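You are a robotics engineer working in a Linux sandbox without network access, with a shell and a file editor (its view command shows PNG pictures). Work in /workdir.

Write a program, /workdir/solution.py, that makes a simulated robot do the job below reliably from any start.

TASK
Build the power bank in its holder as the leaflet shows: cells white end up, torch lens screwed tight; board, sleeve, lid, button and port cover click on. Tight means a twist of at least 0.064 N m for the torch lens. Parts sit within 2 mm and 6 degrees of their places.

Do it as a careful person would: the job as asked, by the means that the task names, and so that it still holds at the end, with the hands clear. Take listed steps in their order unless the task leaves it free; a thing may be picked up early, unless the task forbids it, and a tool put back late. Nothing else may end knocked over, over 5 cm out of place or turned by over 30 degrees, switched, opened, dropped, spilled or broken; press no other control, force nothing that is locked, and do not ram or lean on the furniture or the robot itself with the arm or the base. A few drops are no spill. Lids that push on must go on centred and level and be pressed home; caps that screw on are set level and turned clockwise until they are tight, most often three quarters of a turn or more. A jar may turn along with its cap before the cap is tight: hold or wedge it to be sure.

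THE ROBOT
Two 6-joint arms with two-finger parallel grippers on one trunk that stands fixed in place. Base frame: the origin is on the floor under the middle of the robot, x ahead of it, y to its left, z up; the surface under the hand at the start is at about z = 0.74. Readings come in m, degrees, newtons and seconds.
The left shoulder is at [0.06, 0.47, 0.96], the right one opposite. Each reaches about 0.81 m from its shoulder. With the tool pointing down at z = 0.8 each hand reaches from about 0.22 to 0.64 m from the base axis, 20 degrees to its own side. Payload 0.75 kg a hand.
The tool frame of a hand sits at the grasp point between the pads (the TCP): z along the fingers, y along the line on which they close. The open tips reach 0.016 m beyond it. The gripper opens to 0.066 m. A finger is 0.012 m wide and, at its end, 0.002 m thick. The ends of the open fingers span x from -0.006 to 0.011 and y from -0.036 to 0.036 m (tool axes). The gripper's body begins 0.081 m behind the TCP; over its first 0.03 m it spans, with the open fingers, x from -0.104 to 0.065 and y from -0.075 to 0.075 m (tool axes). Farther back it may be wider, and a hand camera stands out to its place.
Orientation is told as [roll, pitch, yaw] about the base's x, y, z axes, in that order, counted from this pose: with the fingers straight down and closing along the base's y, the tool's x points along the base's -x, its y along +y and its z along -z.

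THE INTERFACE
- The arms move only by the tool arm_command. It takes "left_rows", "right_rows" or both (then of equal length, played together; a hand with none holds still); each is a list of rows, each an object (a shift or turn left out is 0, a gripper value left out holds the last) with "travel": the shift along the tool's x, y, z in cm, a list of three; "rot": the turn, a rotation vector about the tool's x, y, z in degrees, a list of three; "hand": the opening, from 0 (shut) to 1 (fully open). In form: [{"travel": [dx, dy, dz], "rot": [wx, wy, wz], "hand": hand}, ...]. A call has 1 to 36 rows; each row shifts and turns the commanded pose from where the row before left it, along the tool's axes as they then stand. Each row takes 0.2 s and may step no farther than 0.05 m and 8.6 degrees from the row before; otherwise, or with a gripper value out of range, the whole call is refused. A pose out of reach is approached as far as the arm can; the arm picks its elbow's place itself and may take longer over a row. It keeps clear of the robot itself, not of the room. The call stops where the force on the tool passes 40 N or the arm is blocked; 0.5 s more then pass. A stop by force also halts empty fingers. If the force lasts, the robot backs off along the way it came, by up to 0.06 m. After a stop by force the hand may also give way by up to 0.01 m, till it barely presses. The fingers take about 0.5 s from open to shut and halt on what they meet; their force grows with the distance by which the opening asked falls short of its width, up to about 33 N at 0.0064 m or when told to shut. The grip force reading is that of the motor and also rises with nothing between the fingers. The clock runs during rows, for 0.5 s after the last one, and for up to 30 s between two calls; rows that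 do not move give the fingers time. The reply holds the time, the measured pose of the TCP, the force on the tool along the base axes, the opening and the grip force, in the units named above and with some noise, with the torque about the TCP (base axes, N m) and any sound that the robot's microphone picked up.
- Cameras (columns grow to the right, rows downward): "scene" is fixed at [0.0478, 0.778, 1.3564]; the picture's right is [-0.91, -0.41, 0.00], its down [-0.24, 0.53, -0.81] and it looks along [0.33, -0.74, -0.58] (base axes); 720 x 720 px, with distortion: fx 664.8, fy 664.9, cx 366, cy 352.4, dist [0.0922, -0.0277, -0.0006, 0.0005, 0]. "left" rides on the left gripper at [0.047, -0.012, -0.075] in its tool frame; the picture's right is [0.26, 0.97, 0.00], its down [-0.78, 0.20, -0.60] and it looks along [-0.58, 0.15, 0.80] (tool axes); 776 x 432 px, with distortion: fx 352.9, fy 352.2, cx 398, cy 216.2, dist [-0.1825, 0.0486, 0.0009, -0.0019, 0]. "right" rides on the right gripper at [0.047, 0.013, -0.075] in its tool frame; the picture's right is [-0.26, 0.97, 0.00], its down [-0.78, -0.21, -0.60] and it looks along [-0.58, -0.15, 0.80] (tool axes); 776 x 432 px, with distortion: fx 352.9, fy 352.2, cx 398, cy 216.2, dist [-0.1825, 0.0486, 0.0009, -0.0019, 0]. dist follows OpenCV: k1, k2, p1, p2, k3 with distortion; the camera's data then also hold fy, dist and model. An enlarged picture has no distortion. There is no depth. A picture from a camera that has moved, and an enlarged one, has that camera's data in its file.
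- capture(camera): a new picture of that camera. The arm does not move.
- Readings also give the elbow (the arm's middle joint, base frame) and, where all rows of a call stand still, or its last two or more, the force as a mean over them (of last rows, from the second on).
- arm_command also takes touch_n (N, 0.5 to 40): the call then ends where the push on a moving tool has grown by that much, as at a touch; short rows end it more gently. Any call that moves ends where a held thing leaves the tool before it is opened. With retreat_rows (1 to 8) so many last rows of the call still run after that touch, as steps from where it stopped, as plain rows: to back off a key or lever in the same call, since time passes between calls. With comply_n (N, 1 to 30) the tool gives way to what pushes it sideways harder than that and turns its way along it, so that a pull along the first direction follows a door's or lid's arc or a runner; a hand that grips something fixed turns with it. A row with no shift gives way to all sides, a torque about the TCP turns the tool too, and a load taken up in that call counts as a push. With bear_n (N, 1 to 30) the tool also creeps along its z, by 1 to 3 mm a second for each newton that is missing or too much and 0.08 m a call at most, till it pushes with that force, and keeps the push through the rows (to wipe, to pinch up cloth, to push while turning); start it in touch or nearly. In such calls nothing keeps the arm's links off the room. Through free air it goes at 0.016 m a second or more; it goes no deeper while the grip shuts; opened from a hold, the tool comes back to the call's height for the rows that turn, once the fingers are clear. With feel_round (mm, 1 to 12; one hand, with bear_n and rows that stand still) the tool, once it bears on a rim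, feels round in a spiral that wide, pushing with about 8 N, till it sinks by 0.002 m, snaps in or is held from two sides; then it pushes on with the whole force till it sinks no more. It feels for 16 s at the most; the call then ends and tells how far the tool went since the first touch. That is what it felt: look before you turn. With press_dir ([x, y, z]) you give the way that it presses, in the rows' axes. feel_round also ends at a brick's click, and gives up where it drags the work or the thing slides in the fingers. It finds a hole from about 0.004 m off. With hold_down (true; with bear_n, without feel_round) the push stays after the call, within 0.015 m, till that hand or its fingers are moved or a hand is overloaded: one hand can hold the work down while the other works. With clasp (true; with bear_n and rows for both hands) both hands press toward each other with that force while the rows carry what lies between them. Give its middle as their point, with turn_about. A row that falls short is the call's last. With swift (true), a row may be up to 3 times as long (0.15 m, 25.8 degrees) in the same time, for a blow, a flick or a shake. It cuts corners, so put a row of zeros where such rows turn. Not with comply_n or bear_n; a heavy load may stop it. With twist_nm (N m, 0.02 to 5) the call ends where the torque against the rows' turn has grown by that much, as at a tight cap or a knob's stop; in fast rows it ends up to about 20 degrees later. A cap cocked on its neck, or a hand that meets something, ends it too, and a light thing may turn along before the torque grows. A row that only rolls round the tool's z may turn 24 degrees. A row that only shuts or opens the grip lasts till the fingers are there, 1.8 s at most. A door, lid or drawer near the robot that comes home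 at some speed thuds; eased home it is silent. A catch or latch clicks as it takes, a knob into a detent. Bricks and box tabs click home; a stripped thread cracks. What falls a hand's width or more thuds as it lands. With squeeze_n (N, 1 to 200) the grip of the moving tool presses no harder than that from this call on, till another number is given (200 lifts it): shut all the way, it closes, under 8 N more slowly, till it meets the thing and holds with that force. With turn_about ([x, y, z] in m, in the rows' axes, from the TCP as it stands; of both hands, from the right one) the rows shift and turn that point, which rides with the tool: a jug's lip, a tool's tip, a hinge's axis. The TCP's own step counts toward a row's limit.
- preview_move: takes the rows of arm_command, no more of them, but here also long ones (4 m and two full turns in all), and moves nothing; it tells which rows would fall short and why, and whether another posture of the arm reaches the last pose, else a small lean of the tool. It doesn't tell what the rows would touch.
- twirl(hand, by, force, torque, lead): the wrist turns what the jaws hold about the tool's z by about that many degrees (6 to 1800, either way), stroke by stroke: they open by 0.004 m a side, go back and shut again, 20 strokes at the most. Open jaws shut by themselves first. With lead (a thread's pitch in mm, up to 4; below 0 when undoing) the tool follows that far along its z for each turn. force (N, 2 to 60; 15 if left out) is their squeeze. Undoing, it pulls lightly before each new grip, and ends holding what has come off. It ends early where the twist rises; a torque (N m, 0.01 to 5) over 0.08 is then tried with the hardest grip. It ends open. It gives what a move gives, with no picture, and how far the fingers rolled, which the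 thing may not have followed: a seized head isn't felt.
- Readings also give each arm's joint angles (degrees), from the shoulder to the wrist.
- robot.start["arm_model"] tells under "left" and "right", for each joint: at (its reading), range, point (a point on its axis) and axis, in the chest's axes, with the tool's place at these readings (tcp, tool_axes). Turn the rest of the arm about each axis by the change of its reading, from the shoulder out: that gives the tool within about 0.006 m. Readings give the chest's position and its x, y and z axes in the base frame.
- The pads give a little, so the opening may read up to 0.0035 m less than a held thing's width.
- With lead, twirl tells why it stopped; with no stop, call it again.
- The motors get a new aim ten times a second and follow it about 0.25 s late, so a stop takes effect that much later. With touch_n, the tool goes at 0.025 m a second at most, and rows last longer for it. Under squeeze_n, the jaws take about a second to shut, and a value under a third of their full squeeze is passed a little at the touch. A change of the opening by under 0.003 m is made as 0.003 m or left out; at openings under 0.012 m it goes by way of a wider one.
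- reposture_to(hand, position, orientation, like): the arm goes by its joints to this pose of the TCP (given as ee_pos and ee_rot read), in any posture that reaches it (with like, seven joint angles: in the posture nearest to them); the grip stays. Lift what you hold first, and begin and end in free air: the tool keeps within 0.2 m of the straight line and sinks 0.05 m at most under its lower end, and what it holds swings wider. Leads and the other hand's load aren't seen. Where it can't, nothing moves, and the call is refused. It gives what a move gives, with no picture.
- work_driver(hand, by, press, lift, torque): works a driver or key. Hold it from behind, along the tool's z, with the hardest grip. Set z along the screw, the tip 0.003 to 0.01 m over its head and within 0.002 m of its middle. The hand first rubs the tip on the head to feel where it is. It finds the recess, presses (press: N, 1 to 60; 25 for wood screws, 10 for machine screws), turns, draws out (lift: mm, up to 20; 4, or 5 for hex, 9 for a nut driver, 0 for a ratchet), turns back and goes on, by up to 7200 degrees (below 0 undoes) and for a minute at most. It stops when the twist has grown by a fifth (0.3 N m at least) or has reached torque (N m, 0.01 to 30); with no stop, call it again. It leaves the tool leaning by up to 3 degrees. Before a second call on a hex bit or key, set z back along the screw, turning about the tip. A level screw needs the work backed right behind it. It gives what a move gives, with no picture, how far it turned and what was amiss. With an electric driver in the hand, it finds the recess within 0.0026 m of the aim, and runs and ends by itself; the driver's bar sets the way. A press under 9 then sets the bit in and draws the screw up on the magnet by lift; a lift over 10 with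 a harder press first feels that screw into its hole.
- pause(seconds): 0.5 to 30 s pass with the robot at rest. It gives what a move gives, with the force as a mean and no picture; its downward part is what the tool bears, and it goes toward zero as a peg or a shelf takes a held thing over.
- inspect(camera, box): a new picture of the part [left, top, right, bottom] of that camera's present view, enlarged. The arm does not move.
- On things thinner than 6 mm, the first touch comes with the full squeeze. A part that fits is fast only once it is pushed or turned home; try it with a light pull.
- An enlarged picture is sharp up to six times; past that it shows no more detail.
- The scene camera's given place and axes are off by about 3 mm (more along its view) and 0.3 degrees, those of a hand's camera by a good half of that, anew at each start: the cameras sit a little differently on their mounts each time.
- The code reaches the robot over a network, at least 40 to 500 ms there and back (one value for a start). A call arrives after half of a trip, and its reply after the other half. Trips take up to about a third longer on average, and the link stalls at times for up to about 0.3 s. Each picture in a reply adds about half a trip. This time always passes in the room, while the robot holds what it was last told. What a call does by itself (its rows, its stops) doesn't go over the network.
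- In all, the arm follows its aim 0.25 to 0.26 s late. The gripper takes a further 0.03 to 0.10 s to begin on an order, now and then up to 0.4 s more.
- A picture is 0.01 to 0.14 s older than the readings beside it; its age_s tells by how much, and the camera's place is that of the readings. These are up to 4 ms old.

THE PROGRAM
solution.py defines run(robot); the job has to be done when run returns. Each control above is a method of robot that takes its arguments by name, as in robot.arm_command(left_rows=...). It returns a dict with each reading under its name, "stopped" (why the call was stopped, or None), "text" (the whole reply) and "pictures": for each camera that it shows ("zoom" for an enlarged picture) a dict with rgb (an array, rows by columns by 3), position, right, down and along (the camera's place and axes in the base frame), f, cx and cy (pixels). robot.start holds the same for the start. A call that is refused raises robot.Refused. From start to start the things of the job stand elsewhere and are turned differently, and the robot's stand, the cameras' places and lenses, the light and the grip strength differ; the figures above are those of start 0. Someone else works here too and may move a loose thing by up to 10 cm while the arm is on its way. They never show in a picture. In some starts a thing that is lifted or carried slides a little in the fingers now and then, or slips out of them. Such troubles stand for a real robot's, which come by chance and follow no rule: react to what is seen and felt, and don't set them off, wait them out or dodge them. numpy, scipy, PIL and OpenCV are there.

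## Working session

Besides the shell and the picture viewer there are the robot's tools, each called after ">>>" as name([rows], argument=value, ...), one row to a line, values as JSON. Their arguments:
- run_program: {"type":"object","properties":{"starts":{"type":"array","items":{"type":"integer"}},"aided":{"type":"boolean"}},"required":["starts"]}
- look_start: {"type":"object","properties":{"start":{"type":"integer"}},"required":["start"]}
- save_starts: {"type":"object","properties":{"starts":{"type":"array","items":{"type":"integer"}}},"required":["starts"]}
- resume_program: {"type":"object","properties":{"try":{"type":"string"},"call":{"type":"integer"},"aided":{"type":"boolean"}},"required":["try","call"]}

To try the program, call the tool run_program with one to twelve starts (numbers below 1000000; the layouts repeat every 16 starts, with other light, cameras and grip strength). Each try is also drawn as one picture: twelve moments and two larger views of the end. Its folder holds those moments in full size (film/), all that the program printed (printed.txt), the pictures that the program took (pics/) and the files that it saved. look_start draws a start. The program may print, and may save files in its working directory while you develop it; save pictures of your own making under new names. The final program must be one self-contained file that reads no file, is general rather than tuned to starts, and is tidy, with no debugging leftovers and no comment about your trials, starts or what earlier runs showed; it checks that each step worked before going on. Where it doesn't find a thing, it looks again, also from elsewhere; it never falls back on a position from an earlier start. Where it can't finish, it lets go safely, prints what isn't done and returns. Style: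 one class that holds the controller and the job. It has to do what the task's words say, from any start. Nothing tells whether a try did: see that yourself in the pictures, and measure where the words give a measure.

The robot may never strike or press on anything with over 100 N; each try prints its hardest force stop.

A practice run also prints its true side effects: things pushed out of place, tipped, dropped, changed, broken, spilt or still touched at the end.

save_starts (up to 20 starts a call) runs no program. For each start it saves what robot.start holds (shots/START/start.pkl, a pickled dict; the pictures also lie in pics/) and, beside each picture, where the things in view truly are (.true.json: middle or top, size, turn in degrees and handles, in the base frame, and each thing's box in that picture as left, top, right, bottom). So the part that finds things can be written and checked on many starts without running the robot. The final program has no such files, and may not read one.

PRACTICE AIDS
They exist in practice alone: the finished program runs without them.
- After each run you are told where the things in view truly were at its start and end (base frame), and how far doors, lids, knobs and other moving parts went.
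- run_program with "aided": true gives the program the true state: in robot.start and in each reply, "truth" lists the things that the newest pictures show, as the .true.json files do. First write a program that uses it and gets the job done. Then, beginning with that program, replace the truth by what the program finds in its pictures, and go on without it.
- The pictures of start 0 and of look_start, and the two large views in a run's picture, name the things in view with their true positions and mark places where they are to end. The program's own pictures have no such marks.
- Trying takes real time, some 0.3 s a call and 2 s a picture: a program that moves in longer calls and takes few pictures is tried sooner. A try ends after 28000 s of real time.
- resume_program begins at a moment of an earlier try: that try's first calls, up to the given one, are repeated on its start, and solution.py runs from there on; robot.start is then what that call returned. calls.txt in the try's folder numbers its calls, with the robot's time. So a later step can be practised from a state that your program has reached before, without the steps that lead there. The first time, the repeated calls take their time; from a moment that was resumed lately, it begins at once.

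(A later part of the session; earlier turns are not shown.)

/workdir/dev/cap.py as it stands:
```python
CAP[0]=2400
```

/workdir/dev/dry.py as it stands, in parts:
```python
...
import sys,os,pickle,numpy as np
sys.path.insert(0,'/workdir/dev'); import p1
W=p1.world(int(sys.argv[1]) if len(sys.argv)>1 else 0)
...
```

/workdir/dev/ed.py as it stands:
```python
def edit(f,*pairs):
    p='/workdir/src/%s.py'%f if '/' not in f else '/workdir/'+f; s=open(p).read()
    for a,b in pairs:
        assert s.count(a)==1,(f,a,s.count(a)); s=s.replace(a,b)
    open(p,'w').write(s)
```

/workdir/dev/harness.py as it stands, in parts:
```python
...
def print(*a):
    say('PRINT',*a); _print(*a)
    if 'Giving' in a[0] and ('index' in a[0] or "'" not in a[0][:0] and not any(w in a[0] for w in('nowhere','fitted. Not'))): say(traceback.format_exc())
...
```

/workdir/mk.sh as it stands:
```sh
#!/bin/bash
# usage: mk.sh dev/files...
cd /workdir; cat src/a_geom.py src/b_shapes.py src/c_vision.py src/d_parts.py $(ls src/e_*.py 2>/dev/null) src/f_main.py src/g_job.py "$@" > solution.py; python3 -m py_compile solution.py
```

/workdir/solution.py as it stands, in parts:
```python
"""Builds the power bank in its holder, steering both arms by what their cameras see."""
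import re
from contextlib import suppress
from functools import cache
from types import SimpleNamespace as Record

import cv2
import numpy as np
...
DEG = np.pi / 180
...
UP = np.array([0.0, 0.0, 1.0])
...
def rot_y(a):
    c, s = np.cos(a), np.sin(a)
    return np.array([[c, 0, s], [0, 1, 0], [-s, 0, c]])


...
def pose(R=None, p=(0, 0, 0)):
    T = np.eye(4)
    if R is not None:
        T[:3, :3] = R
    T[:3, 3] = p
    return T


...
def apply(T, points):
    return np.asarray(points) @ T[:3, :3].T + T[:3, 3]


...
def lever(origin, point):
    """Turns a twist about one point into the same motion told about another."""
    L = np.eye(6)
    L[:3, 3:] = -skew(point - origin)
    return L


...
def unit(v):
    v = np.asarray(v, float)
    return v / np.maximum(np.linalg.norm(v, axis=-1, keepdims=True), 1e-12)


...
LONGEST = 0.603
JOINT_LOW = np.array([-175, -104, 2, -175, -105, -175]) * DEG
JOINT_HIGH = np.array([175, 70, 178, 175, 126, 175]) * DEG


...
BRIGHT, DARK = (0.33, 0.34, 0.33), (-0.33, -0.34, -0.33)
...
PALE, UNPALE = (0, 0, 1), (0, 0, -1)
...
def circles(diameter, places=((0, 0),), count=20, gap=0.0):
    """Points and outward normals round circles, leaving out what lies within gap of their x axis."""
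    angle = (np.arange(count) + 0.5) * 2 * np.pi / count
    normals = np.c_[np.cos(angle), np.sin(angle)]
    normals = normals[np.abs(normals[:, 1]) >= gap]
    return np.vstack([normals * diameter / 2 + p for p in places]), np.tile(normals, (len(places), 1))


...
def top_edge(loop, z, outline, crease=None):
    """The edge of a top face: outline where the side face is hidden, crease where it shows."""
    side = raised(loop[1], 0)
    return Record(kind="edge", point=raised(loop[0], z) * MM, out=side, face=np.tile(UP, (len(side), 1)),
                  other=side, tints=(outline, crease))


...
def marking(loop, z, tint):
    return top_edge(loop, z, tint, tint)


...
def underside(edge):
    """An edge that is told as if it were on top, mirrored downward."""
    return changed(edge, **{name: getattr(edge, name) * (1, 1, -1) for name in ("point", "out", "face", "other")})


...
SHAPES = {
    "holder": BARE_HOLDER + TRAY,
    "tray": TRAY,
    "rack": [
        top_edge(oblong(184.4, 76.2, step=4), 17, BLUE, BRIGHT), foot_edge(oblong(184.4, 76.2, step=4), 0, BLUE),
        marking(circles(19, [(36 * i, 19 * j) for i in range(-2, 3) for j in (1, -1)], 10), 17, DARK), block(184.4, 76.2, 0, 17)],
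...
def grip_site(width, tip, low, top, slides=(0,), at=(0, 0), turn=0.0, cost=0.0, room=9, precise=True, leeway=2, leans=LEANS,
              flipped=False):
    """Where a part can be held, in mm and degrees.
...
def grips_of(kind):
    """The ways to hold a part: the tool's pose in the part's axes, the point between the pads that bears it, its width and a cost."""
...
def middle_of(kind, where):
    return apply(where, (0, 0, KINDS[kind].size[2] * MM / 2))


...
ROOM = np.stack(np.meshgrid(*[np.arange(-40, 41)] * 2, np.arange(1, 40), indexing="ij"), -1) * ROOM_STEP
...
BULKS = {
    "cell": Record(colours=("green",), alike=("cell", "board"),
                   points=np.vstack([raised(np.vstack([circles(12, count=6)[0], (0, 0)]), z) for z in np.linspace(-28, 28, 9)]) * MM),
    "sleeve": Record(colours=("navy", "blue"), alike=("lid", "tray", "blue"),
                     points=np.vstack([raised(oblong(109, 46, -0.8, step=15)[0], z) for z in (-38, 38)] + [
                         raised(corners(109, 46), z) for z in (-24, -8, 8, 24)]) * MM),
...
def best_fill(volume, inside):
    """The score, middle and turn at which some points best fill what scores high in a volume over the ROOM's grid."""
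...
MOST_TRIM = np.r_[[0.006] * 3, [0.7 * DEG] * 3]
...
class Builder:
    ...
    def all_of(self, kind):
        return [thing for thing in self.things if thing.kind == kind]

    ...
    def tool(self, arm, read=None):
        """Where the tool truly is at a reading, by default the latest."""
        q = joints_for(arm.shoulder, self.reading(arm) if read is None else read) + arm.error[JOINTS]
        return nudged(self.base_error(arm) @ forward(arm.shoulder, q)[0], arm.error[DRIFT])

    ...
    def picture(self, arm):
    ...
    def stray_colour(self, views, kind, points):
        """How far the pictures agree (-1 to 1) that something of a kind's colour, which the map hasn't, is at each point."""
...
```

```bash
cd /workdir; cat src/c_vision.py; sed -n 1,120p src/d_parts.py
```

```text
# ---------------------------------------------------------------- fitting shapes to pictures

EDGE_NOISE, EDGE_BLOAT = 0.7, 0.25
WIDE_SEARCH = 0.008


def make_view(picture, screens):
    """A picture with the solids (camera axes) that block its sight."""
    rgb = np.ascontiguousarray(picture["rgb"], np.uint8)
    return Record(rgb=rgb, f=np.array([picture["f"], picture.get("fy", picture["f"])]),
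                  centre=np.array([picture["cx"], picture["cy"]]), dist=np.array(picture.get("dist", np.zeros(5)), float),
                  size=np.array(rgb.shape[1::-1]), pose=None, screens=screens, tones=None)


def to_pixels(view, local):
    """Pixels of points in the camera's axes; those outside the lens's field land far outside the picture."""
    xy = local[..., :2] / np.maximum(local[..., 2:], 1e-4)
    x, y = xy[..., 0], xy[..., 1]
    k1, k2, p1, p2, k3 = view.dist
    r = np.minimum(x * x + y * y, 3.0)
    gain = 1 + r * (k1 + r * (k2 + r * k3))
    bent = np.stack([x * gain + 2 * p1 * x * y + p2 * (r + 2 * x * x), y * gain + p1 * (r + 2 * y * y) + 2 * p2 * x * y], -1)
    return np.clip(bent * view.f + view.centre, -9999, 9999)


def to_rays(view, pixels):
    """The directions of pixels in the camera's axes."""
    rays = np.concatenate([(pixels - view.centre) / view.f, np.ones(pixels.shape[:-1] + (1,))], -1)
    for _ in range(12):
        rays[..., :2] += (pixels - to_pixels(view, rays)) / view.f
    return unit(rays)


def project(view, points):
    return to_pixels(view, apply(inverse(view.pose), points))


def in_picture(view, pixels, border=2):
    return ((pixels >= border) & (pixels <= view.size - 1 - border)).all(-1)


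def sample(image, pixels):
    flat = pixels.reshape(-1, 2).astype(np.float32)
    columns = 512
    grid = np.zeros((-(-len(flat) // columns) * columns or columns, 2), np.float32)
    grid[:len(flat)] = flat
    out = cv2.remap(image, grid.reshape(-1, columns, 2), None, cv2.INTER_LINEAR, borderMode=cv2.BORDER_REPLICATE)
    return out.reshape(len(grid), -1)[:len(flat)].reshape(pixels.shape[:-1] + image.shape[2:])


def placed_solids(body, grow=0.0):
    R, p = body.pose[:3, :3], body.pose[:3, 3]
    return [(s.normals @ R.T, s.offsets + grow + s.normals @ R.T @ p) for s in body.shape if s.kind == "solid"]


def clearance(points, solids):
    """About how far the nearest point stays from the solids; below 0 where one is inside."""
    return min([(points @ normals.T - offsets).max(1).min() for normals, offsets in solids], default=1.0)


def blocked(points, eye, solids):
    """Whether the line from each point to the eye passes through one of the convex solids."""
    hidden = np.zeros(len(points), bool)
    for normals, offsets in solids:
        start, end = points @ normals.T - offsets, normals @ eye - offsets
        near = ~((start > 0) & (end > 0)).any(1) & ~hidden
        if near.any():
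            start = start[near]
            with np.errstate(divide="ignore", invalid="ignore"):
                t = start / (start - end)
            hidden[near] = np.where(start > 0, t, 0).max(1) < np.where(end > 0, t, 1).min(1)
    return hidden


def out_of_sight(view, points, solids):
    return blocked(points, view.pose[:3, 3], solids) | blocked(apply(inverse(view.pose), points), np.zeros(3), view.screens)


def outline(view, body):
    """The points of a body's edges that show, with their pixels, outward directions and tints.

    The body's others are the solids that may hide it, and its green ones those against which a green edge can't be told.
    """
    eye = apply(inverse(body.pose), view.pose[:3, 3])
    found = []
    for number, piece in enumerate(body.shape):
        if piece.kind == "edge":
            sight = unit(eye - piece.point)
            facing, other = (sight * piece.face).sum(1) > 0.04, (sight * piece.other).sum(1) > 0
            behind = ((sight * piece.face).sum(1) < -0.04) & other & (piece.tints[0] != piece.tints[1])
            for shows, out, tint in zip((facing & ~other, facing & other, behind), (piece.out, piece.out, piece.face), piece.tints * 2):
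                if tint is not None and len(rows := np.flatnonzero(shows)):
                    found.append((piece.point[rows], out[rows], np.cross(piece.face[rows], piece.out[rows]), tint, number, rows))
        elif piece.kind == "flank":
            toward = raised((eye - piece.axis)[:, :2], 0)
            cosine = np.minimum(piece.radius / np.linalg.norm(toward, axis=1, keepdims=True), 1)
            for sign in (1, -1):
                out = unit(toward) * cosine + sign * np.cross(UP, unit(toward)) * np.sqrt(1 - cosine ** 2)
                rows = np.flatnonzero((cosine[:, 0] < 0.8) & ((out * np.sign(piece.axis))[:, :2] > -0.05).all(1))
                if len(rows):
                    found.append(((piece.axis + piece.radius * out)[rows], out[rows], np.tile(UP, (len(rows), 1)), piece.tints[0], number, rows))
    if not found:
        return None
    local, out, along = (np.vstack([f[k] for f in found]) for k in range(3))
    tint = np.vstack([np.tile(f[3], (len(f[0]), 1)) for f in found]).astype(np.float32)
    piece = np.concatenate([np.full(len(f[0]), f[4]) for f in found])
    row = np.concatenate([f[5] for f in found])
    points = apply(body.pose, local)
    pixels = project(view, points)
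    keep = ~blocked(points, view.pose[:3, 3], placed_solids(body, -0.2 * MM))
    whole = keep.sum()
    keep &= in_picture(view, pixels, 4)
    keep[keep] = ~out_of_sight(view, points[keep], body.others)
    green = keep & (tint == GREEN).all(1)
    keep[green] = ~blocked(2 * points[green] - view.pose[:3, 3], view.pose[:3, 3], body.green)
    if not keep.any():
        return None
    local, out, along, pixels = local[keep], out[keep], along[keep], pixels[keep]
    tangent = unit(project(view, apply(body.pose, local + 1e-5 * along)) - pixels)
    normal = np.c_[-tangent[:, 1], tangent[:, 0]]
    normal *= np.sign((normal * (project(view, apply(body.pose, local + 1e-5 * out)) - pixels)).sum(1))[:, None]
    return Record(local=local, pixels=pixels, normal=normal, tint=tint[keep], piece=piece[keep], row=row[keep], out=out, whole=whole)


def find_edges(view, edges, reach):
    """How far along its normal each edge truly lies, in pixels, and how sure that is (0 to 1)."""
    steps = np.arange(-np.ceil(reach) - 2, np.ceil(reach) + 2.1, 0.5)
    tangent = np.c_[-edges.normal[:, 1], edges.normal[:, 0]]
    line = edges.pixels[:, None] + steps[:, None] * edges.normal[:, None]
    profile = sum(sample(view.rgb, line + k * tangent[:, None]).astype(np.float32) for k in (-1, 0, 1)) / 3
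    level = (np.log(profile + 12) * edges.tint[:, None]).sum(-1)
    drop = level[:, :-4] - level[:, 4:]
    drop = np.where((edges.tint == EITHER).all(1, keepdims=True), np.abs(drop), drop)
    peak = (drop[:, 1:-1] >= drop[:, :-2]) & (drop[:, 1:-1] > drop[:, 2:])
    merit = np.where(peak, np.sqrt(np.clip(drop[:, 1:-1], 0, 0.6)), 0) * np.exp(-0.5 * (steps[3:-3] / (0.7 * reach)) ** 2)
    rows = np.arange(len(profile))
    best = merit.argmax(1) + 1
    change = profile[:, :-4] - profile[:, 4:]
    slope = (change * change[rows, best][:, None]).sum(-1)
    around = np.clip(best[:, None] + np.arange(-1, 2), 1, slope.shape[1] - 2)
    top = around[rows, slope[rows[:, None], around].argmax(1)]
    a, b, c = (slope[rows, top + k] for k in (-1, 0, 1))
    offset = steps[top + 2] + 0.5 * np.clip(0.5 * (c - a) / np.maximum(2 * b - a - c, 1e-6), -1, 1)
    return offset, np.clip((drop[rows, best] - 0.03) / 0.07, 0, 1) * (merit.max(1) > 0)


def edge_motion(view, points, normal):
    """How each edge moves along its normal, in pixels, as its point shifts along the outer axes."""
    pixels = project(view, points)
    return np.stack([((project(view, points + 1e-6 * e) - pixels) * normal).sum(1) * 1e6 for e in np.eye(3)], 1)


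def fit(view, body, expected, spread, reaches=(5, 3, 2)):
    """Moves a body from where it stands till its edges lie on those in the picture.

    Gives its pose and covariance, how many edge points are in sight and the share of them that was found.
    """
    body = changed(body)
    firmness = np.linalg.inv(spread)
    for reach in reaches:
        edges = outline(view, body)
        if edges is None:
            return Record(pose=expected, twist=np.zeros(6), surprise=0.0, spread=spread, count=0, whole=1, share=0.0)
        offset, sure = find_edges(view, edges, reach)
        goal = (edges.pixels * edges.normal).sum(1) + offset
        groups = (edges.piece[:, None] == np.unique(edges.piece)).astype(float)
        bloat = np.zeros(groups.shape[1])
        for scale in (0.6 * reach, 0.4 * reach, 0.3 * reach):
            points = apply(body.pose, edges.local)
            miss = goal - (project(view, points) * edges.normal).sum(1)
            motion = edge_motion(view, points, edges.normal)
            J = np.c_[motion, np.cross(points - body.pose[:3, 3], motion)]
            for _ in range(2):
                left = miss - groups @ bloat
                weight = sure / (1 + (left / scale) ** 2) ** 2 / EDGE_NOISE ** 2
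                hold = weight @ groups + 1 / EDGE_BLOAT ** 2
                bloat = (weight * miss) @ groups / hold
            shared = (J * weight[:, None]).T @ groups
            H = (J * weight[:, None]).T @ J - (shared / hold) @ shared.T + firmness
            pull = J.T @ (weight * miss) - shared @ bloat + firmness @ difference(expected, body.pose)
            body.pose = nudged(body.pose, np.linalg.solve(H, pull))
    twist = difference(body.pose, expected)
    return Record(pose=body.pose, twist=twist, surprise=twist @ firmness @ twist, spread=np.linalg.inv(H), count=len(left),
                  whole=edges.whole, share=((sure > 0.3) & (np.abs(left) < 1.0)).mean())


def shift_scores(view, edges, radius):
    """How well the edges lie on the picture's for each shift of up to radius pixels."""
    pixels = np.round(edges.pixels).astype(int)
    low, high = np.maximum(pixels.min(0) - radius - 5, 0), pixels.max(0) + radius + 6
    logs = np.log(view.rgb[low[1]:high[1], low[0]:high[0]] + np.float32(12))
    score = np.zeros((2 * radius + 1, 2 * radius + 1), np.float32)
    for tint in np.unique(edges.tint, axis=0):
        level = cv2.GaussianBlur(cv2.transform(logs, tint[None]), (0, 0), 0.8)
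        dx, dy = cv2.Sobel(level, cv2.CV_32F, 1, 0) / 8, cv2.Sobel(level, cv2.CV_32F, 0, 1) / 8
        soft = np.sqrt(dx ** 2 + dy ** 2 + 0.04 ** 2)
        slope = cv2.copyMakeBorder(cv2.GaussianBlur(cv2.merge([dx / soft, dy / soft]), (0, 0), 1.5), *[radius] * 4, cv2.BORDER_CONSTANT, value=0)
        rows = (edges.tint == tint).all(1)
        for (u, v), normal in zip(pixels[rows] - low, edges.normal[rows].astype(np.float32)):
            rise = slope[v:v + 2 * radius + 1, u:u + 2 * radius + 1] @ normal
            score += np.abs(rise) if tuple(tint) == EITHER else -rise
    return score / (len(pixels) + 5)


def rough_fits(view, body, spread):
    """The few poses, within the given spread, at which the body's edges lie about on those in the picture."""
    variances, axes = np.linalg.eigh(spread[3:, 3:])
    turn, along = np.sqrt(variances[2]), spread[:, 3:] @ axes[:, 2]
    steps = int(2.2 * turn / (4 * DEG))
    rest = spread - np.outer(along, along) / (turn ** 2 + (2 * DEG) ** 2)
    peaks = []
    for angle in np.arange(-steps, steps + 1) * 4 * DEG:
        guess = changed(body, pose=nudged(body.pose, along / turn ** 2 * angle))
        edges = outline(view, guess)
        if edges is None:
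            continue
        middle = apply(guess.pose, edges.local.mean(0))
        J = edge_motion(view, np.array([middle, middle]), np.eye(2)) @ lever(guess.pose[:3, 3], middle)[:3]
        scatter = J @ rest @ J.T + np.eye(2)
        radius = int(min(3.5 * np.sqrt(np.linalg.eigvalsh(scatter)[1]), 90))
        if radius < 6 and not steps:
            break
        shifts = np.stack(np.meshgrid(*[np.arange(-radius, radius + 1.0)] * 2), -1)
        surprise = (shifts @ np.linalg.inv(scatter) * shifts).sum(-1) + (angle / turn) ** 2
        score = shift_scores(view, edges, radius) * np.exp(-0.02 * surprise)
        for _ in range(3 if np.trace(spread[:3, :3]) > WIDE_SEARCH ** 2 else 1):
            shift = shifts.reshape(-1, 2)[score.argmax()]
            peaks.append((score.max(), nudged(guess.pose, rest @ J.T @ np.linalg.solve(scatter, shift))))
            score[np.linalg.norm(shifts - shift, axis=-1) < 8] = -1
    poses = []
    for score, T in sorted(peaks, key=lambda peak: -peak[0]):
        if score > 0.65 * max(peak[0] for peak in peaks) and all(np.linalg.norm((T - P)[:3, 3]) > WIDE_SEARCH for P in poses):
            poses.append(T)
    return poses[:3] or [body.pose]


# ---------------------------------------------------------------- the gripper

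TIP = 0.016
TIP_MIDDLE = np.array([0.0025, 0.0, TIP])
TIP_HALF_WIDTH = 0.0055
FULL_OPENING = 0.066


def finger_solids(opening, grow=1.5 * MM):
    """Each finger as two convex solids in the tool's axes."""
    solids = []
    for sign in (1, -1):
        for planes in (
                [((0, 0, 1), (0, 0, TIP)), ((0, 0, -1), (0, 0, -0.081)),
                 ((0, -1, -0.07), (0, 1.0 * MM, TIP)), ((0, 1, 0.45), (0, 1.2 * MM, TIP)), ((0, 1, 0), (0, 0.026, 0)),
                 ((1, 0, 0.30), (0.008, 0, TIP)), ((-1, 0, 0.30), (-0.003, 0, TIP))],
                [((0, 0, 1), (0, 0, -0.038)), ((0, 0, -1), (0, 0, -0.081)), ((0, -1, 0), (0, 0.009, 0)),
                 ((0, 1, 0), (0, 0.026, 0)), ((1, 0, 0), (0.032, 0, 0)), ((1, 0, 0.9), (0.024, 0, -0.038)),
                 ((-1, 0, 0), (-0.030, 0, 0))]):
            normals = unit([n for n, _ in planes]) * (1, sign, 1)
            points = (np.array([p for _, p in planes]) + (0, opening / 2, 0)) * (1, sign, 1)
            solids.append((normals, (normals * points).sum(1) + grow))
    return solids


def finger_screens(opening, mount):
    return [(n @ mount[:3, :3], d - n @ mount[:3, 3]) for n, d in finger_solids(opening)]


def finger_points(opening):
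    points = []
    for back in (0, 0.004, 0.009, 0.015, 0.023, 0.032, 0.043, 0.055, 0.07, 0.085):
        half, thick = min(TIP_HALF_WIDTH + 0.29 * back + 0.008 * (back > 0.06), 0.031), min(0.002 + 0.42 * back, 0.026)
        points += [(TIP_MIDDLE[0] + x * half, side * (opening / 2 + y), TIP - back)
                   for x in (-1, 0, 1) for y in (0, thick) for side in (1, -1)]
    return np.array(points)


def grid_points(xs, ys, zs):
    return np.stack(np.meshgrid(xs, ys, zs), -1).reshape(-1, 3) * MM


BODY_CORNERS = np.array([(0.068, 0, -0.07, 1), (-0.104, 0, -0.102, 1)])
BODY_POINTS = np.vstack([
    grid_points((-25, 0, 25), np.linspace(-76, 76, 11), (-81, -112)),
    grid_points((36, 52, 68), (-30, -15, 0, 15, 30), (-70, -88, -106)),
    grid_points((-50, -68, -86, -104), (-24, -8, 8, 24), (-102,)),
    grid_points((-115,), (-24, -8, 8, 24), (-125, -150, -175)),
    grid_points((-45, 45), (-40, 0, 40), (-130, -165, -200, -240))])


# ---------------------------------------------------------------- the parts

LEANS = tuple(range(-48, 49, 8))


def grip_site(width, tip, low, top, slides=(0,), at=(0, 0), turn=0.0, cost=0.0, room=9, precise=True, leeway=2, leans=LEANS,
              flipped=False):
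    """Where a part can be held, in mm and degrees.

    tip is the fingertips' height, low the lowest that a leaning tip may come, top that of the faces held, slides are shifts
    along them, room is how much wider the fingers open, leeway is how far off they may be in height, a site that isn't
    precise serves only to fetch the part, and one that is flipped is told for the part lying upside down.
    """
    return Record(width=width * MM, tip=tip * MM, low=low * MM, top=top * MM, slides=np.array(slides) * MM, at=np.array(at) * MM,
                  turn=turn * DEG, cost=cost, room=room * MM, precise=precise, leeway=leeway, leans=np.array(leans) * DEG,
                  flipped=flipped)


def underside_site(length, width, height):
    slides = (0,) if length == width else np.linspace(-1, 1, 5) * (length / 2 - 6)
    return grip_site(width, max(height - 10, 0), max(height - 14, -1), height, slides, precise=False, leans=range(-46, 47, 23), flipped=True)


ROUND = 24
LONG = (0, -15, 15, -30, 30, -42, 42)
END_ON = range(16, 41, 8)
SIDEWAYS = (-120, -105, -90, -75, 75, 90, 105, 120)
KINDS = {
    "holder": Record(size=(160, 91, 17.5), turns=2, sites=[]),
    "tray": Record(size=(114, 51, 17.5), turns=2, sites=[]),
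    "rack": Record(size=(184, 76, 17), turns=2, sites=[]),
    "blue": Record(size=(106, 43, 2), turns=2, sites=[grip_site(43, -0.8, -4, 1.3, LONG + (-47, 47), leeway=0.8)]),
    "deep": Record(size=(107, 44, 24), turns=2, sites=[grip_site(44, 14, 10, 24, LONG + (-47, 47))]),
    "cell": Record(size=(18, 18, 65), turns=ROUND, sites=[
        grip_site(18, 55, 46, 65, leans=[lean for lean in range(-64, 65, 8) if lean not in END_ON]),
        grip_site(18, 55, 46, 65, cost=8, leans=END_ON), grip_site(18, 55, 46, 65, cost=1, precise=False, leans=END_ON),
        grip_site(18, 36, 0, 65, cost=-8, precise=False, leans=SIDEWAYS)]),
    "shallow": Record(size=(107, 44, 11), turns=2, sites=[grip_site(44, 4, 1.5, 11, LONG)]),
    "red": Record(size=(100, 38, 10), turns=2, sites=[
        grip_site(11.5, 4.5, 3, 10, (0, -5, 5), leeway=1), grip_site(23.5, 4.5, 3, 10, turn=90, cost=0.5, leeway=1)]),
    "board": Record(size=(96, 38, 14), turns=1, sites=[
        grip_site(38, 2.5, 1.2, 5.7, LONG[:3], leeway=1), grip_site(38, 2.5, 1.2, 5.7, LONG[3:], precise=False, leeway=1),
        grip_site(20, 8, 6.8, 14, at=(35, 0), turn=90, cost=5, room=7, precise=False, leeway=1),
        *[grip_site(14, 7, 6.3, 10, at=(-38, 0), turn=turn, cost=7, precise=False, leeway=1) for turn in (30, 60, 90, 120, 150)]]),
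    "sleeve": Record(size=(114, 51, 82), turns=2, sites=[
        grip_site(51.3, 70, 61, 82, LONG[:5]), grip_site(51.3, 70, 61, 82, LONG[5:], precise=False),
        *[grip_site(1.6, 70, 61, 82, (0, -10, 10), (56.2, 0), 90, 6, 14, False, flipped=flipped) for flipped in (False, True)]]),
    "lid": Record(size=(114, 51, 22), turns=1, sites=[grip_site(51.3, 9, 6, 16, LONG)]),
    "lens": Record(size=(27, 27, 12), turns=ROUND, sites=[
        grip_site(27, 5, 3.5, 12, leeway=1.2), grip_site(27, 6, 0, 12, cost=-8, precise=False, leans=SIDEWAYS)]),
    "button": Record(size=(13, 13, 9), turns=ROUND, sites=[
        grip_site(12.8, 5, 4.2, 9, room=7, leeway=0.8), grip_site(12.8, 4.5, -1, 9, cost=-8, precise=False, leans=SIDEWAYS)]),
    "cover": Record(size=(28, 20, 8), turns=2, sites=[grip_site(20.2, 5.2, 4.5, 8.3, leeway=0.8), grip_site(28, 5.2, 4.5, 8.3, turn=90, cost=0.3, leeway=0.8)]),
}
WOBBLE = {"blue": 2, "board": 1.2, "cell": 1}
SMALL_PARTS = ("lens", "cover", "button")
SWAYING = ("blue", "cell", "shallow")
RIDERS = {"shallow": ("red", "board"), "red": ("board",), "sleeve": ("lid", *SMALL_PARTS), "lid": SMALL_PARTS}
THIN_WALL = 0.005
TIPPED = 69 * DEG
SIDE_RESTS = {"sleeve": [rot_x(np.pi / 2), rot_y(np.pi / 2)], "lens": [rot_y(np.pi / 2)], "button": [rot_y(np.pi / 2)],
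              "cover": [rot_x(TIPPED), rot_y(TIPPED)]}
FINGER_FACE = np.array([(x * (TIP_HALF_WIDTH + 0.29 * back), 0, -back) for x in np.linspace(-1, 1, 21) for back in np.arange(0, 0.0085, 0.0005)])


@cache
def grips_of(kind):
    """The ways to hold a part: the tool's pose in the part's axes, the point between the pads that bears it, its width and a cost."""
    grips = []
    for site in KINDS[kind].sites + [underside_site(*KINDS[kind].size)] * (kind != "cell"):
        frame = inverse(resting(kind, rot_x(np.pi * site.flipped)))
        for side in (0, np.pi) if KINDS[kind].turns == 1 or site.at.any() else (0,):
            for lean in site.leans:
                R = rot_z(site.turn + side) @ DOWN @ rot_y(lean)
                height = max(site.tip, site.low + TIP_HALF_WIDTH * abs(np.sin(lean)))
                face = FINGER_FACE @ R.T + height * UP
                touching = face[face[:, 2] < site.top].mean(0)
                for slide in site.slides:
                    middle = np.r_[site.at + slide * rot_z(site.turn)[:2, 0], touching[2]]
                    tool = pose(R, middle - touching + height * UP - R @ TIP_MIDDLE)
                    grips.append(Record(pose=frame @ tool, pad=apply(inverse(tool), middle), width=site.width, opening=site.width + site.room,
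                                        lean=lean, precise=site.precise, leeway=site.leeway,
                                        cost=site.cost + (abs(lean - 5 * DEG) / (24 * DEG)) ** 2 + (slide / 0.025) ** 2))
    body = placed_solids(Record(shape=SHAPES[kind], pose=np.eye(4)))
    return [grip for grip in grips if grip.width > THIN_WALL or clearance(apply(grip.pose, finger_points(grip.opening)), body) > 0.0033]


def way_out(grip, tool):
    """The way in which the open fingers leave a part: up, or along themselves where one of them is inside it."""
    return UP if grip.width > THIN_WALL else -tool[:3, 2]


@cache
def holds_of(kind, roll=0.0):
    """The tool's poses for each grip, by the part's symmetries; roll tilts the line on which the fingers close."""
    holds = []
    for grip in grips_of(kind):
        middle, R = apply(grip.pose, grip.pad), rotation(roll * np.cross(UP, grip.pose[:3, 1]))
        rolled = pose(R, middle - R @ middle - grip.width * abs(roll) / 4 * UP) @ grip.pose
        holds.append([turn @ rolled for turn in symmetries(kind)])
    return np.array(holds)


def symmetries(kind):
    return [flat_pose(0, 0, 0, 2 * np.pi * k / KINDS[kind].turns) for k in range(KINDS[kind].turns)]


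def likest(kind, where, hold, like):
    """The pose of a hold on a part, in the symmetric way that is most like a given pose."""
    best = min((where @ turn @ hold for turn in symmetries(kind)), key=lambda T: np.linalg.norm(difference(T, like)[3:]))
    if KINDS[kind].turns == ROUND:
        best = where @ flat_pose(0, 0, 0, difference(like, best)[3:] @ where[:3, 2]) @ inverse(where) @ best
    return best


def middle_of(kind, where):
    return apply(where, (0, 0, KINDS[kind].size[2] * MM / 2))
```

```bash
cd /workdir; cat src/e_find.py; python3 - <<'E'
import ast,re
src=open('/workdir/solution.py').read()
tree=ast.parse(src)
names=[]
for n in tree.body:
    if isinstance(n,(ast.FunctionDef,ast.ClassDef)):
        names.append(n.name)
        if isinstance(n,ast.ClassDef): names+=[m.name for m in n.body if isinstance(m,ast.FunctionDef)]
    elif isinstance(n,ast.Assign):
        for t in n.targets: names+=[x.id for x in ast.walk(t) if isinstance(x,ast.Name)]
    elif isinstance(n,(ast.Import,ast.ImportFrom)): names+=[a.asname or a.name for a in n.names]
print('unused',[n for n in names if len(re.findall(r'\b%s\b'%n,src))<2])
print('longest',sorted(map(len,src.split('\n')))[-8:], len(src.split('\n')))
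E
```

```text
# ---------------------------------------------------------------- finding things by colour

TABLE = 0.74
PLAN_STEP = 0.002
PLAN = np.stack(np.meshgrid(np.arange(0.12, 0.86, PLAN_STEP), np.arange(-0.64, 0.64, PLAN_STEP), indexing="ij"), -1)

# Log brightness, red over green and green over blue, against the table's wood, with their tolerances.
COLOURS = {
    "wood": ((-0.1, 0.0, 0.0), (0.3, 0.055, 0.075)),
    "blue": ((-0.3, -0.53, -0.78), (0.35, 0.12, 0.14)),
    "red": ((-0.3, 0.73, -0.25), (0.4, 0.2, 0.16)),
    "orange": ((-0.4, 0.36, 0.35), (0.7, 0.14, 0.22)),
    "green": ((-0.5, -0.82, -0.08), (0.45, 0.2, 0.12)),
    "white": ((0.55, -0.24, -0.35), (0.2, 0.08, 0.08)),
    "pale": ((0.25, -0.23, -0.31), (0.25, 0.07, 0.08)),
    "grey": ((0.0, -0.28, -0.45), (0.25, 0.07, 0.09)),
    "navy": ((-1.1, -0.42, -0.65), (0.5, 0.17, 0.17)),
    "black": ((-1.1, -0.25, -0.41), (0.4, 0.1, 0.11)),
}


def wood_colour(views):
    """The log colour of the table, which fills most of the upper part of these pictures."""
    level = np.log(np.vstack([view.rgb[:140:3, ::3].reshape(-1, 3) for view in views]) + 8.0)
    wood = np.log([158, 125, 84])
    for width in (0.2, 0.1, 0.06):
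        hue = np.diff(level - wood, axis=1)
        near = (np.abs(hue) < width).all(1) & (np.abs((level - wood).mean(1)) < 0.6)
        if near.any():
            wood = np.median(level[near], axis=0)
    return wood


def colour_match(view, colour):
    """For each pixel that the fingers leave free, how well it has the colour (0 to 1)."""
    if view.tones is None:
        coarse = np.stack(np.meshgrid(np.arange(2, view.size[0], 4.0), np.arange(2, view.size[1], 4.0)), -1)
        hidden = blocked(to_rays(view, coarse).reshape(-1, 3), np.zeros(3), view.screens).reshape(coarse.shape[:2])
        level = np.log(cv2.GaussianBlur(view.rgb.astype(np.float32), (0, 0), 0.7) + 8) - view.wood
        tones = np.dstack([level.mean(-1), -np.diff(level, axis=-1)])
        tones[cv2.resize(hidden.astype(np.uint8), tuple(map(int, view.size))) > 0] = 2
        view.tones = np.clip(np.round(tones * 64) + 128, 0, 255).astype(np.uint8)
    centre, tolerance = COLOURS[colour]
    table = ((((np.arange(256)[:, None] - 128) / 64 - centre) / tolerance) ** 2).astype(np.float32)
    distance = cv2.transform(cv2.LUT(view.tones, table[None]), np.ones((1, 3), np.float32))
    return 1 / (1 + (distance / 5) ** 2)


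def from_above(view, colour, height):
    """The colour's match over the plan of the table, for what lies at a height above it."""
    coarse = PLAN[1::5, 1::5] + PLAN_STEP
    pixels = project(view, np.dstack([coarse, np.full(coarse.shape[:2], TABLE + height)])).astype(np.float32)
    pixels = cv2.resize(pixels, (5 * pixels.shape[1], 5 * pixels.shape[0]))[:PLAN.shape[0], :PLAN.shape[1]]
    return cv2.remap(colour_match(view, colour), pixels, None, cv2.INTER_LINEAR, borderMode=cv2.BORDER_CONSTANT, borderValue=0)


def stencil(length, width, yaw, sign):
    """Weights over the plan's grid that count for an oblong (a disc where both sizes are equal) and against its surroundings."""
    radius = int(np.hypot(length + 12, width + 12) * MM / PLAN_STEP / 2) + 1
    steps = np.arange(-radius, radius + 1) * PLAN_STEP / MM
    xy = np.stack(np.meshgrid(steps, steps, indexing="ij"), -1) @ rot_z(yaw)[:2, :2]
    outside = np.linalg.norm(xy, axis=-1) - length / 2 if length == width else (np.abs(xy) - (length / 2, width / 2)).max(-1)

    def within(distance):
        return np.clip(0.5 - distance * MM / PLAN_STEP, 0, 1)

    body = within(outside) - sign.hollow * within(outside + 4)
    against = [within(outside - 6) - within(outside)]
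    if sign.dots:
        against.append(within(np.linalg.norm(xy[:, :, None] - HOLES, axis=-1).min(-1) - sign.dots / 2))
        body -= against[-1]
    return (body / body.sum() - sum(0.6 * part / part.sum() for part in against)).astype(np.float32)


def patches(view, sign, most):
    """The places and turns at which a picture best shows a sign."""
    layers = [from_above(view, colour, height * MM) for colour, height, _, _ in sign.patches]
    rows, columns = np.nonzero(layers[0] > 0.5)
    if len(rows) < 5:
        return []
    box = np.s_[max(rows.min() - 40, 0):rows.max() + 40, max(columns.min() - 40, 0):columns.max() + 40]
    yaws = [0.0] if all(length == width for _, _, length, width in sign.patches) else np.arange(0, np.pi, 10 * DEG)
    scores = np.array([np.mean([cv2.filter2D(layer[box], -1, stencil(length, width, yaw, sign), borderType=cv2.BORDER_CONSTANT)
                                for layer, (_, _, length, width) in zip(layers, sign.patches)], axis=0) for yaw in yaws])
    best, found = scores.max(0), []
    while len(found) < most and best.max() > 0.25:
        at = np.unravel_index(best.argmax(), best.shape)
        found.append(Record(score=best[at], place=PLAN[box][at], yaw=yaws[scores[(slice(None),) + at].argmax()]))
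        best[np.linalg.norm(PLAN[box] - found[-1].place, axis=-1) < 0.75 * sign.patches[0][3] * MM] = 0
    return found


def sign(*patches, foot=0.0, rise=1.5, tilt=1.0, turn=8, hollow=False, dots=0, rest=np.eye(4), propped=False):
    """How a thing shows from above: (colour, height, length, width) of its patches, and how it may stand, in mm and degrees."""
    return Record(patches=patches, hollow=hollow, dots=dots, foot=TABLE + foot * MM, rest=rest, turn=turn, propped=propped,
                  spread=spread_of((30, 30, rise), (tilt, tilt, turn)))


def lying_signs(kind):
    """How a dropped part shows in each of the ways in which it may lie, perhaps propped on something."""
    for rest in rests_of(kind):
        if tilt_of(rest) == 0:
            yield changed(SIGNS[kind], spread=SIGNS[kind].spread + spread_of((0, 0, 5), (6, 6, 0)), propped=True)
        elif not np.isclose(tilt_of(rest), TIPPED):
            length, width, height = np.round(np.ptp(apply(rest, hull_points(kind)), axis=0) / MM)
            colour = {"sleeve": "blue", "lens": "grey"}.get(kind, SIGNS[kind].patches[0][0])
            turn = 8 if length == width else max(8, 600 / length)
            yield sign((colour, height, length, width), foot=1, rise=5, tilt=6, turn=turn, rest=rest, propped=True)


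SIGNS = {
    "deep": sign(("orange", 24, 107, 44), ("orange", 0, 107, 44)),
    "blue": sign(("blue", 12, 106, 43), foot=11, rise=5),
    "red": sign(("red", 12, 100, 38), foot=11, rise=5),
    "holder": sign(("black", 14, 111, 48), rise=0.1, tilt=0.1),
    "shallow": sign(("white", 10, 107, 44), dots=10),
    "rack": sign(("pale", 17, 184, 76), rise=0.3, tilt=0.3),
    "sleeve": sign(("navy", 79, 114, 51), ("navy", 4, 114, 51), hollow=True),
    "lid": sign(("black", 13, 114, 51)),
    "board": sign(("green", 9, 96, 38), foot=3, rise=4, tilt=3),
    "cell": sign(("white", 67, 14, 14), ("green", 45, 18, 18), ("green", 28, 18, 18), foot=2, rise=2.5, tilt=0.7),
    "lens": sign(("white", 12, 22, 22)),
    "button": sign(("red", 7, 13, 13)),
    "cover": sign(("grey", 8, 28, 20)),
}

ROOM_STEP = 0.003
ROOM = np.stack(np.meshgrid(*[np.arange(-40, 41)] * 2, np.arange(1, 40), indexing="ij"), -1) * ROOM_STEP

# For the parts that may come to rest at any slant: their colours, the things of like colour, and points just inside them.
BULKS = {
    "cell": Record(colours=("green",), alike=("cell", "board"),
                   points=np.vstack([raised(np.vstack([circles(12, count=6)[0], (0, 0)]), z) for z in np.linspace(-28, 28, 9)]) * MM),
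    "sleeve": Record(colours=("navy", "blue"), alike=("lid", "tray", "blue"),
                     points=np.vstack([raised(oblong(109, 46, -0.8, step=15)[0], z) for z in (-38, 38)] + [
                         raised(corners(109, 46), z) for z in (-24, -8, 8, 24)]) * MM),
}


def both_ways_up(kind, middle, R):
    """The two poses of a part that fill the same room; a round one is turned so that its y axis is level."""
    if KINDS[kind].turns == ROUND:
        level = unit(np.cross(UP, R[:, 2]) + (0, 1e-9, 0))
        R = np.c_[np.cross(level, R[:, 2]), level, R[:, 2]]
    return [pose(R @ rot_y(turn), middle) @ pose(None, (0, 0, -KINDS[kind].size[2] * MM / 2)) for turn in (0, np.pi)]


def best_fill(volume, inside):
    """The score, middle and turn at which some points best fill what scores high in a volume over the ROOM's grid."""
    random, size = np.random.default_rng(0), np.linalg.norm(inside, axis=1).max()
    smooth = uniform_filter(volume, int(0.4 * size / ROOM_STEP))
    middles = ROOM.reshape(-1, 3)[np.argsort(-smooth.ravel())[:600]]
    turns = Rotation.from_quat(random.normal(size=(600, 4)))
    for shift, turn in zip(np.geomspace(0.17 * size, 0.0005, 14), np.r_[1, np.geomspace(0.3, 0.01, 13)]):
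        picks = random.integers(len(middles), size=3000)
        middles = middles[picks] + shift * random.normal(size=(3000, 3))
        turns = Rotation.from_rotvec(turn * random.normal(size=(3000, 3))) * turns[picks]
        points = middles[:, None] + np.einsum("hij,pj->hpi", turns.as_matrix(), inside)
        scores = map_coordinates(volume, np.moveaxis(points - ROOM[0, 0, 0], -1, 0) / ROOM_STEP, order=1, cval=-1).mean(1)
        best = np.argsort(-scores)[:60]
        middles, turns = middles[best], turns[best]
    return scores.max(), middles[0], turns[0].as_matrix()


def whiteness(view, kind, where, others):
    """How white a picture shows the top of a cell or of the lens; None if it doesn't show it."""
    ring = apply(where, raised(circles(11, count=12)[0], KINDS[kind].size[2] + 0.5) * MM)
    pixels = project(view, ring)
    if unit(view.pose[:3, 3] - ring[0]) @ where[:3, 2] < 0.3 or not in_picture(view, pixels).all() or out_of_sight(view, ring, others).any():
        return None
    return np.median((np.log(sample(view.rgb, pixels) + 8.0) - view.wood).mean(1))
unused ['JOINT_LOW', '__init__', 'run']
longest [143, 145, 145, 145, 145, 148, 151, 160] 2453
```

```bash
cd /workdir; grep -n "JOINT_HIGH" src/*.py dev/*.py | head; awk 'length>140{print FILENAME": "FNR": "$0}' src/*.py; grep -n -B3 "^# -----" solution.py | head -60
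```

```text
src/a_geom.py:143:JOINT_HIGH = np.array([175, 70, 178, 175, 126, 175]) * DEG
src/a_geom.py:169:    out, _, up = rot_y(JOINT_HIGH[1] - 0.7 * DEG) @ UPPER_ARM
dev/bot.py:41:    return stretch(SH[h],T)<0.595 and (q>JOINT_LOW+0.1).all() and (q<JOINT_HIGH-0.1).all() and abs(q[3])<1.4 and q[4]>0.3
src/b_shapes.py: 177:     "lens": SHAPES["lens"] + [underside(top_edge(circles(27.1, count=40), 0, PALE, PALE)), underside(marking(circles(19.5, count=32), 0, DARK))],
src/c_vision.py: 102:                     found.append(((piece.axis + piece.radius * out)[rows], out[rows], np.tile(UP, (len(rows), 1)), piece.tints[0], number, rows))
src/c_vision.py: 198:         slope = cv2.copyMakeBorder(cv2.GaussianBlur(cv2.merge([dx / soft, dy / soft]), (0, 0), 1.5), *[radius] * 4, cv2.BORDER_CONSTANT, value=0)
src/d_parts.py: 23:     return grip_site(width, max(height - 10, 0), max(height - 14, -1), height, slides, precise=False, leans=range(-46, 47, 23), flipped=True)
src/d_parts.py: 55:     "cover": Record(size=(28, 20, 8), turns=2, sites=[grip_site(20.2, 5.2, 4.5, 8.3, leeway=0.8), grip_site(28, 5.2, 4.5, 8.3, turn=90, cost=0.3, leeway=0.8)]),
src/d_parts.py: 65: FINGER_FACE = np.array([(x * (TIP_HALF_WIDTH + 0.29 * back), 0, -back) for x in np.linspace(-1, 1, 21) for back in np.arange(0, 0.0085, 0.0005)])
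src/d_parts.py: 83:                     grips.append(Record(pose=frame @ tool, pad=apply(inverse(tool), middle), width=site.width, opening=site.width + site.room,
src/e_find.py: 171:     if unit(view.pose[:3, 3] - ring[0]) @ where[:3, 2] < 0.3 or not in_picture(view, pixels).all() or out_of_sight(view, ring, others).any():
src/f_main.py: 225:         found.good &= found.surprise < 60 and all(np.linalg.norm(middle_of(other.kind, other.pose) - middle_of(thing.kind, found.pose)) > 0.011
src/f_main.py: 251:             if again.good and again.share > (found.share + 0.01 * jump + (0.05 if settled else -0.1) if found.good else min(0.75, found.share + 0.25)):
src/f_main.py: 444:         score, middle, R = best_fill(self.stray_colour(views, kind, ROOM.reshape(-1, 3) + origin).reshape(ROOM.shape[:3]), BULKS[kind].points)
src/f_main.py: 625:         arm.trim = np.clip(arm.trim + max(1 / (arm.misses + 0.8), 0.3) * lever(apply(tool, point), tool[:3, 3]) @ miss, -MOST_TRIM, MOST_TRIM)
src/g_job.py: 88:         first, second = (np.array([(r + [cost for cost, _ in each]).min(1) for r, each in zip(reach, stances)]) for stances in (starts, ends))
src/g_job.py: 564:                     starts = [[(0.0 if other is arm and grip is arm.grip else np.inf, None) for grip in grips_of(part.kind)] for other in self.arms]
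20-    return Record(**vars(record) | fields)
21-
22-
23:# ---------------------------------------------------------------- poses
--
133-    return [nudged(A, d * k / n) for k in range(1, n + 1)]
134-
135-
136:# ---------------------------------------------------------------- kinematics
--
208-    return pose(orthonormal(np.array([picture["right"], picture["down"], picture["along"]], float).T), picture["position"])
209-
210-
211:# ---------------------------------------------------------------- shapes
--
389-        underside(top_edge(oblong(23.9, 15.9, step=1), 0, PALE, BRIGHT)), block(28.05, 20.2, 5.2, 8.3, 1), block(23.9, 15.9, 0, 5.2)],
390-}
391-
392:# ---------------------------------------------------------------- fitting shapes to pictures
--
625-    return poses[:3] or [body.pose]
626-
627-
628:# ---------------------------------------------------------------- the gripper
--
676-    grid_points((-45, 45), (-40, 0, 40), (-130, -165, -200, -240))])
677-
678-
679:# ---------------------------------------------------------------- the parts
--
881-LATE_PARTS = [kind for kind, _, _ in STEPS[12:]]
882-
883-
884:# ---------------------------------------------------------------- finding things by colour
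--
1054-    return np.median((np.log(sample(view.rgb, pixels) + 8.0) - view.wood).mean(1))
1055-
1056-
1057:# ---------------------------------------------------------------- the builder
```

```bash
cd /workdir; cp solution.py /tmp/before.py; python3 - <<'E'
import sys; sys.path.insert(0,'/workdir/dev'); from ed import edit
edit('a_geom',
('''"""Builds the power bank in its holder, steering both arms by what their cameras see."""
''','''"""Builds the power bank in its holder, steering both arms by what their cameras see.

The parts are found by their colours and then fitted, edge by edge, to each picture. One map holds their poses along with
the arms' own errors, so that every picture also corrects the arm that took it. Each part is checked by sight, and by
its click or its twist, before the next one is fetched; one that has moved or slipped is searched for and taken up again.
"""
'''),
('''JOINT_LOW = np.array([-175, -104, 2, -175, -105, -175]) * DEG
JOINT_HIGH = np.array([175, 70, 178, 175, 126, 175]) * DEG
''','''SHOULDER_STOP = 70 * DEG
'''),
('rot_y(JOINT_HIGH[1] - 0.7 * DEG)','rot_y(SHOULDER_STOP - 0.7 * DEG)'))
edit('b_shapes',
('''    "lens": SHAPES["lens"] + [underside(top_edge(circles(27.1, count=40), 0, PALE, PALE)), underside(marking(circles(19.5, count=32), 0, DARK))],
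''','''    "lens": SHAPES["lens"] + [
        underside(top_edge(circles(27.1, count=40), 0, PALE, PALE)), underside(marking(circles(19.5, count=32), 0, DARK))],
'''))
edit('c_vision',
('''
# ---------------------------------------------------------------- fitting shapes''','''

# ---------------------------------------------------------------- fitting shapes'''),
('''                    found.append(((piece.axis + piece.radius * out)[rows], out[rows], np.tile(UP, (len(rows), 1)), piece.tints[0], number, rows))
''','''                    found.append(((piece.axis + piece.radius * out)[rows], out[rows], np.tile(UP, (len(rows), 1)),
                                  piece.tints[0], number, rows))
'''),
('''        slope = cv2.copyMakeBorder(cv2.GaussianBlur(cv2.merge([dx / soft, dy / soft]), (0, 0), 1.5), *[radius] * 4, cv2.BORDER_CONSTANT, value=0)
''','''        slope = cv2.GaussianBlur(cv2.merge([dx / soft, dy / soft]), (0, 0), 1.5)
        slope = cv2.copyMakeBorder(slope, *[radius] * 4, cv2.BORDER_CONSTANT, value=0)
'''))
edit('d_parts',
('''    return grip_site(width, max(height - 10, 0), max(height - 14, -1), height, slides, precise=False, leans=range(-46, 47, 23), flipped=True)
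''','''    return grip_site(width, max(height - 10, 0), max(height - 14, -1), height, slides, precise=False, leans=range(-46, 47, 23),
                     flipped=True)
'''),
('''turns=2, sites=[grip_site(20.2, 5.2, 4.5, 8.3, leeway=0.8), grip_site(28,''','''turns=2, sites=[
        grip_site(20.2, 5.2, 4.5, 8.3, leeway=0.8), grip_site(28,'''),
('''0, -back) for x in np.linspace(-1, 1, 21) for back in np.arange(0, 0.0085, 0.0005)])''','''0, -back)
                        for x in np.linspace(-1, 1, 21) for back in np.arange(0, 0.0085, 0.0005)])'''),
('''width=site.width, opening=site.width + site.room,
                                        lean=lean, precise''','''width=site.width,
                                        opening=site.width + site.room, lean=lean, precise'''))
edit('e_find',
('''    if unit(view.pose[:3, 3] - ring[0]) @ where[:3, 2] < 0.3 or not in_picture''','''    facing = unit(view.pose[:3, 3] - ring[0]) @ where[:3, 2]
    if facing < 0.3 or not in_picture'''))
edit('f_main',
('''        found.good &= found.surprise < 60 and all(np.linalg.norm(middle_of(other.kind, other.pose) - middle_of(thing.kind, found.pose)) > 0.011
                                                  for other in self.all_of(thing.kind) if other is not thing)
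''','''        twins = [middle_of(other.kind, other.pose) for other in self.all_of(thing.kind) if other is not thing]
        found.good &= found.surprise < 60 and all(np.linalg.norm(twin - middle_of(thing.kind, found.pose)) > 0.011 for twin in twins)
'''),
('''            if again.good and again.share > (found.share + 0.01 * jump + (0.05 if settled else -0.1) if found.good else min(0.75, found.share + 0.25)):
''','''            to_beat = found.share + 0.01 * jump + (0.05 if settled else -0.1) if found.good else min(0.75, found.share + 0.25)
            if again.good and again.share > to_beat:
'''),
('''        score, middle, R = best_fill(self.stray_colour(views, kind, ROOM.reshape(-1, 3) + origin).reshape(ROOM.shape[:3]), BULKS[kind].points)
''','''        filled = self.stray_colour(views, kind, ROOM.reshape(-1, 3) + origin).reshape(ROOM.shape[:3])
        score, middle, R = best_fill(filled, BULKS[kind].points)
'''),
('''        arm.trim = np.clip(arm.trim + max(1 / (arm.misses + 0.8), 0.3) * lever(apply(tool, point), tool[:3, 3]) @ miss, -MOST_TRIM, MOST_TRIM)
''','''        share = max(1 / (arm.misses + 0.8), 0.3)
        arm.trim = np.clip(arm.trim + share * lever(apply(tool, point), tool[:3, 3]) @ miss, -MOST_TRIM, MOST_TRIM)
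'''))
edit('g_job',
('''zip(reach, stances)]) for stances in (starts, ends))''','''zip(reach, stances)])
                         for stances in (starts, ends))'''),
('''for grip in grips_of(part.kind)] for other in self.arms]''','''for grip in grips_of(part.kind)]
                              for other in self.arms]'''))
E
./mk.sh dev/harness.py dev/cap.py; python3 dev/dry.py 3 | head -1; python3 dev/dry.py 11 | head -1; ./mk.sh; diff /tmp/before.py solution.py | grep -c '^[<>]'; tail -5 solution.py; grep -n "open(\|pickle\|import " solution.py
```

```text
The power bank is built.
The power bank is built.
57
                below.shape = [piece for piece in below.shape if piece.kind == "solid"]


def run(robot):
    Builder(robot).build()
7:import re
8:from contextlib import suppress
9:from functools import cache
10:from types import SimpleNamespace as Record
12:import cv2
13:import numpy as np
14:from scipy.ndimage import map_coordinates, uniform_filter
15:from scipy.spatial.transform import Rotation
```

```bash
cd /workdir; cp -r src old/src_0620; cp solution.py old/final_0620.py; md5sum solution.py
```

```text
954bed960a49c8f22e6f09818acd0cb8  solution.py
```

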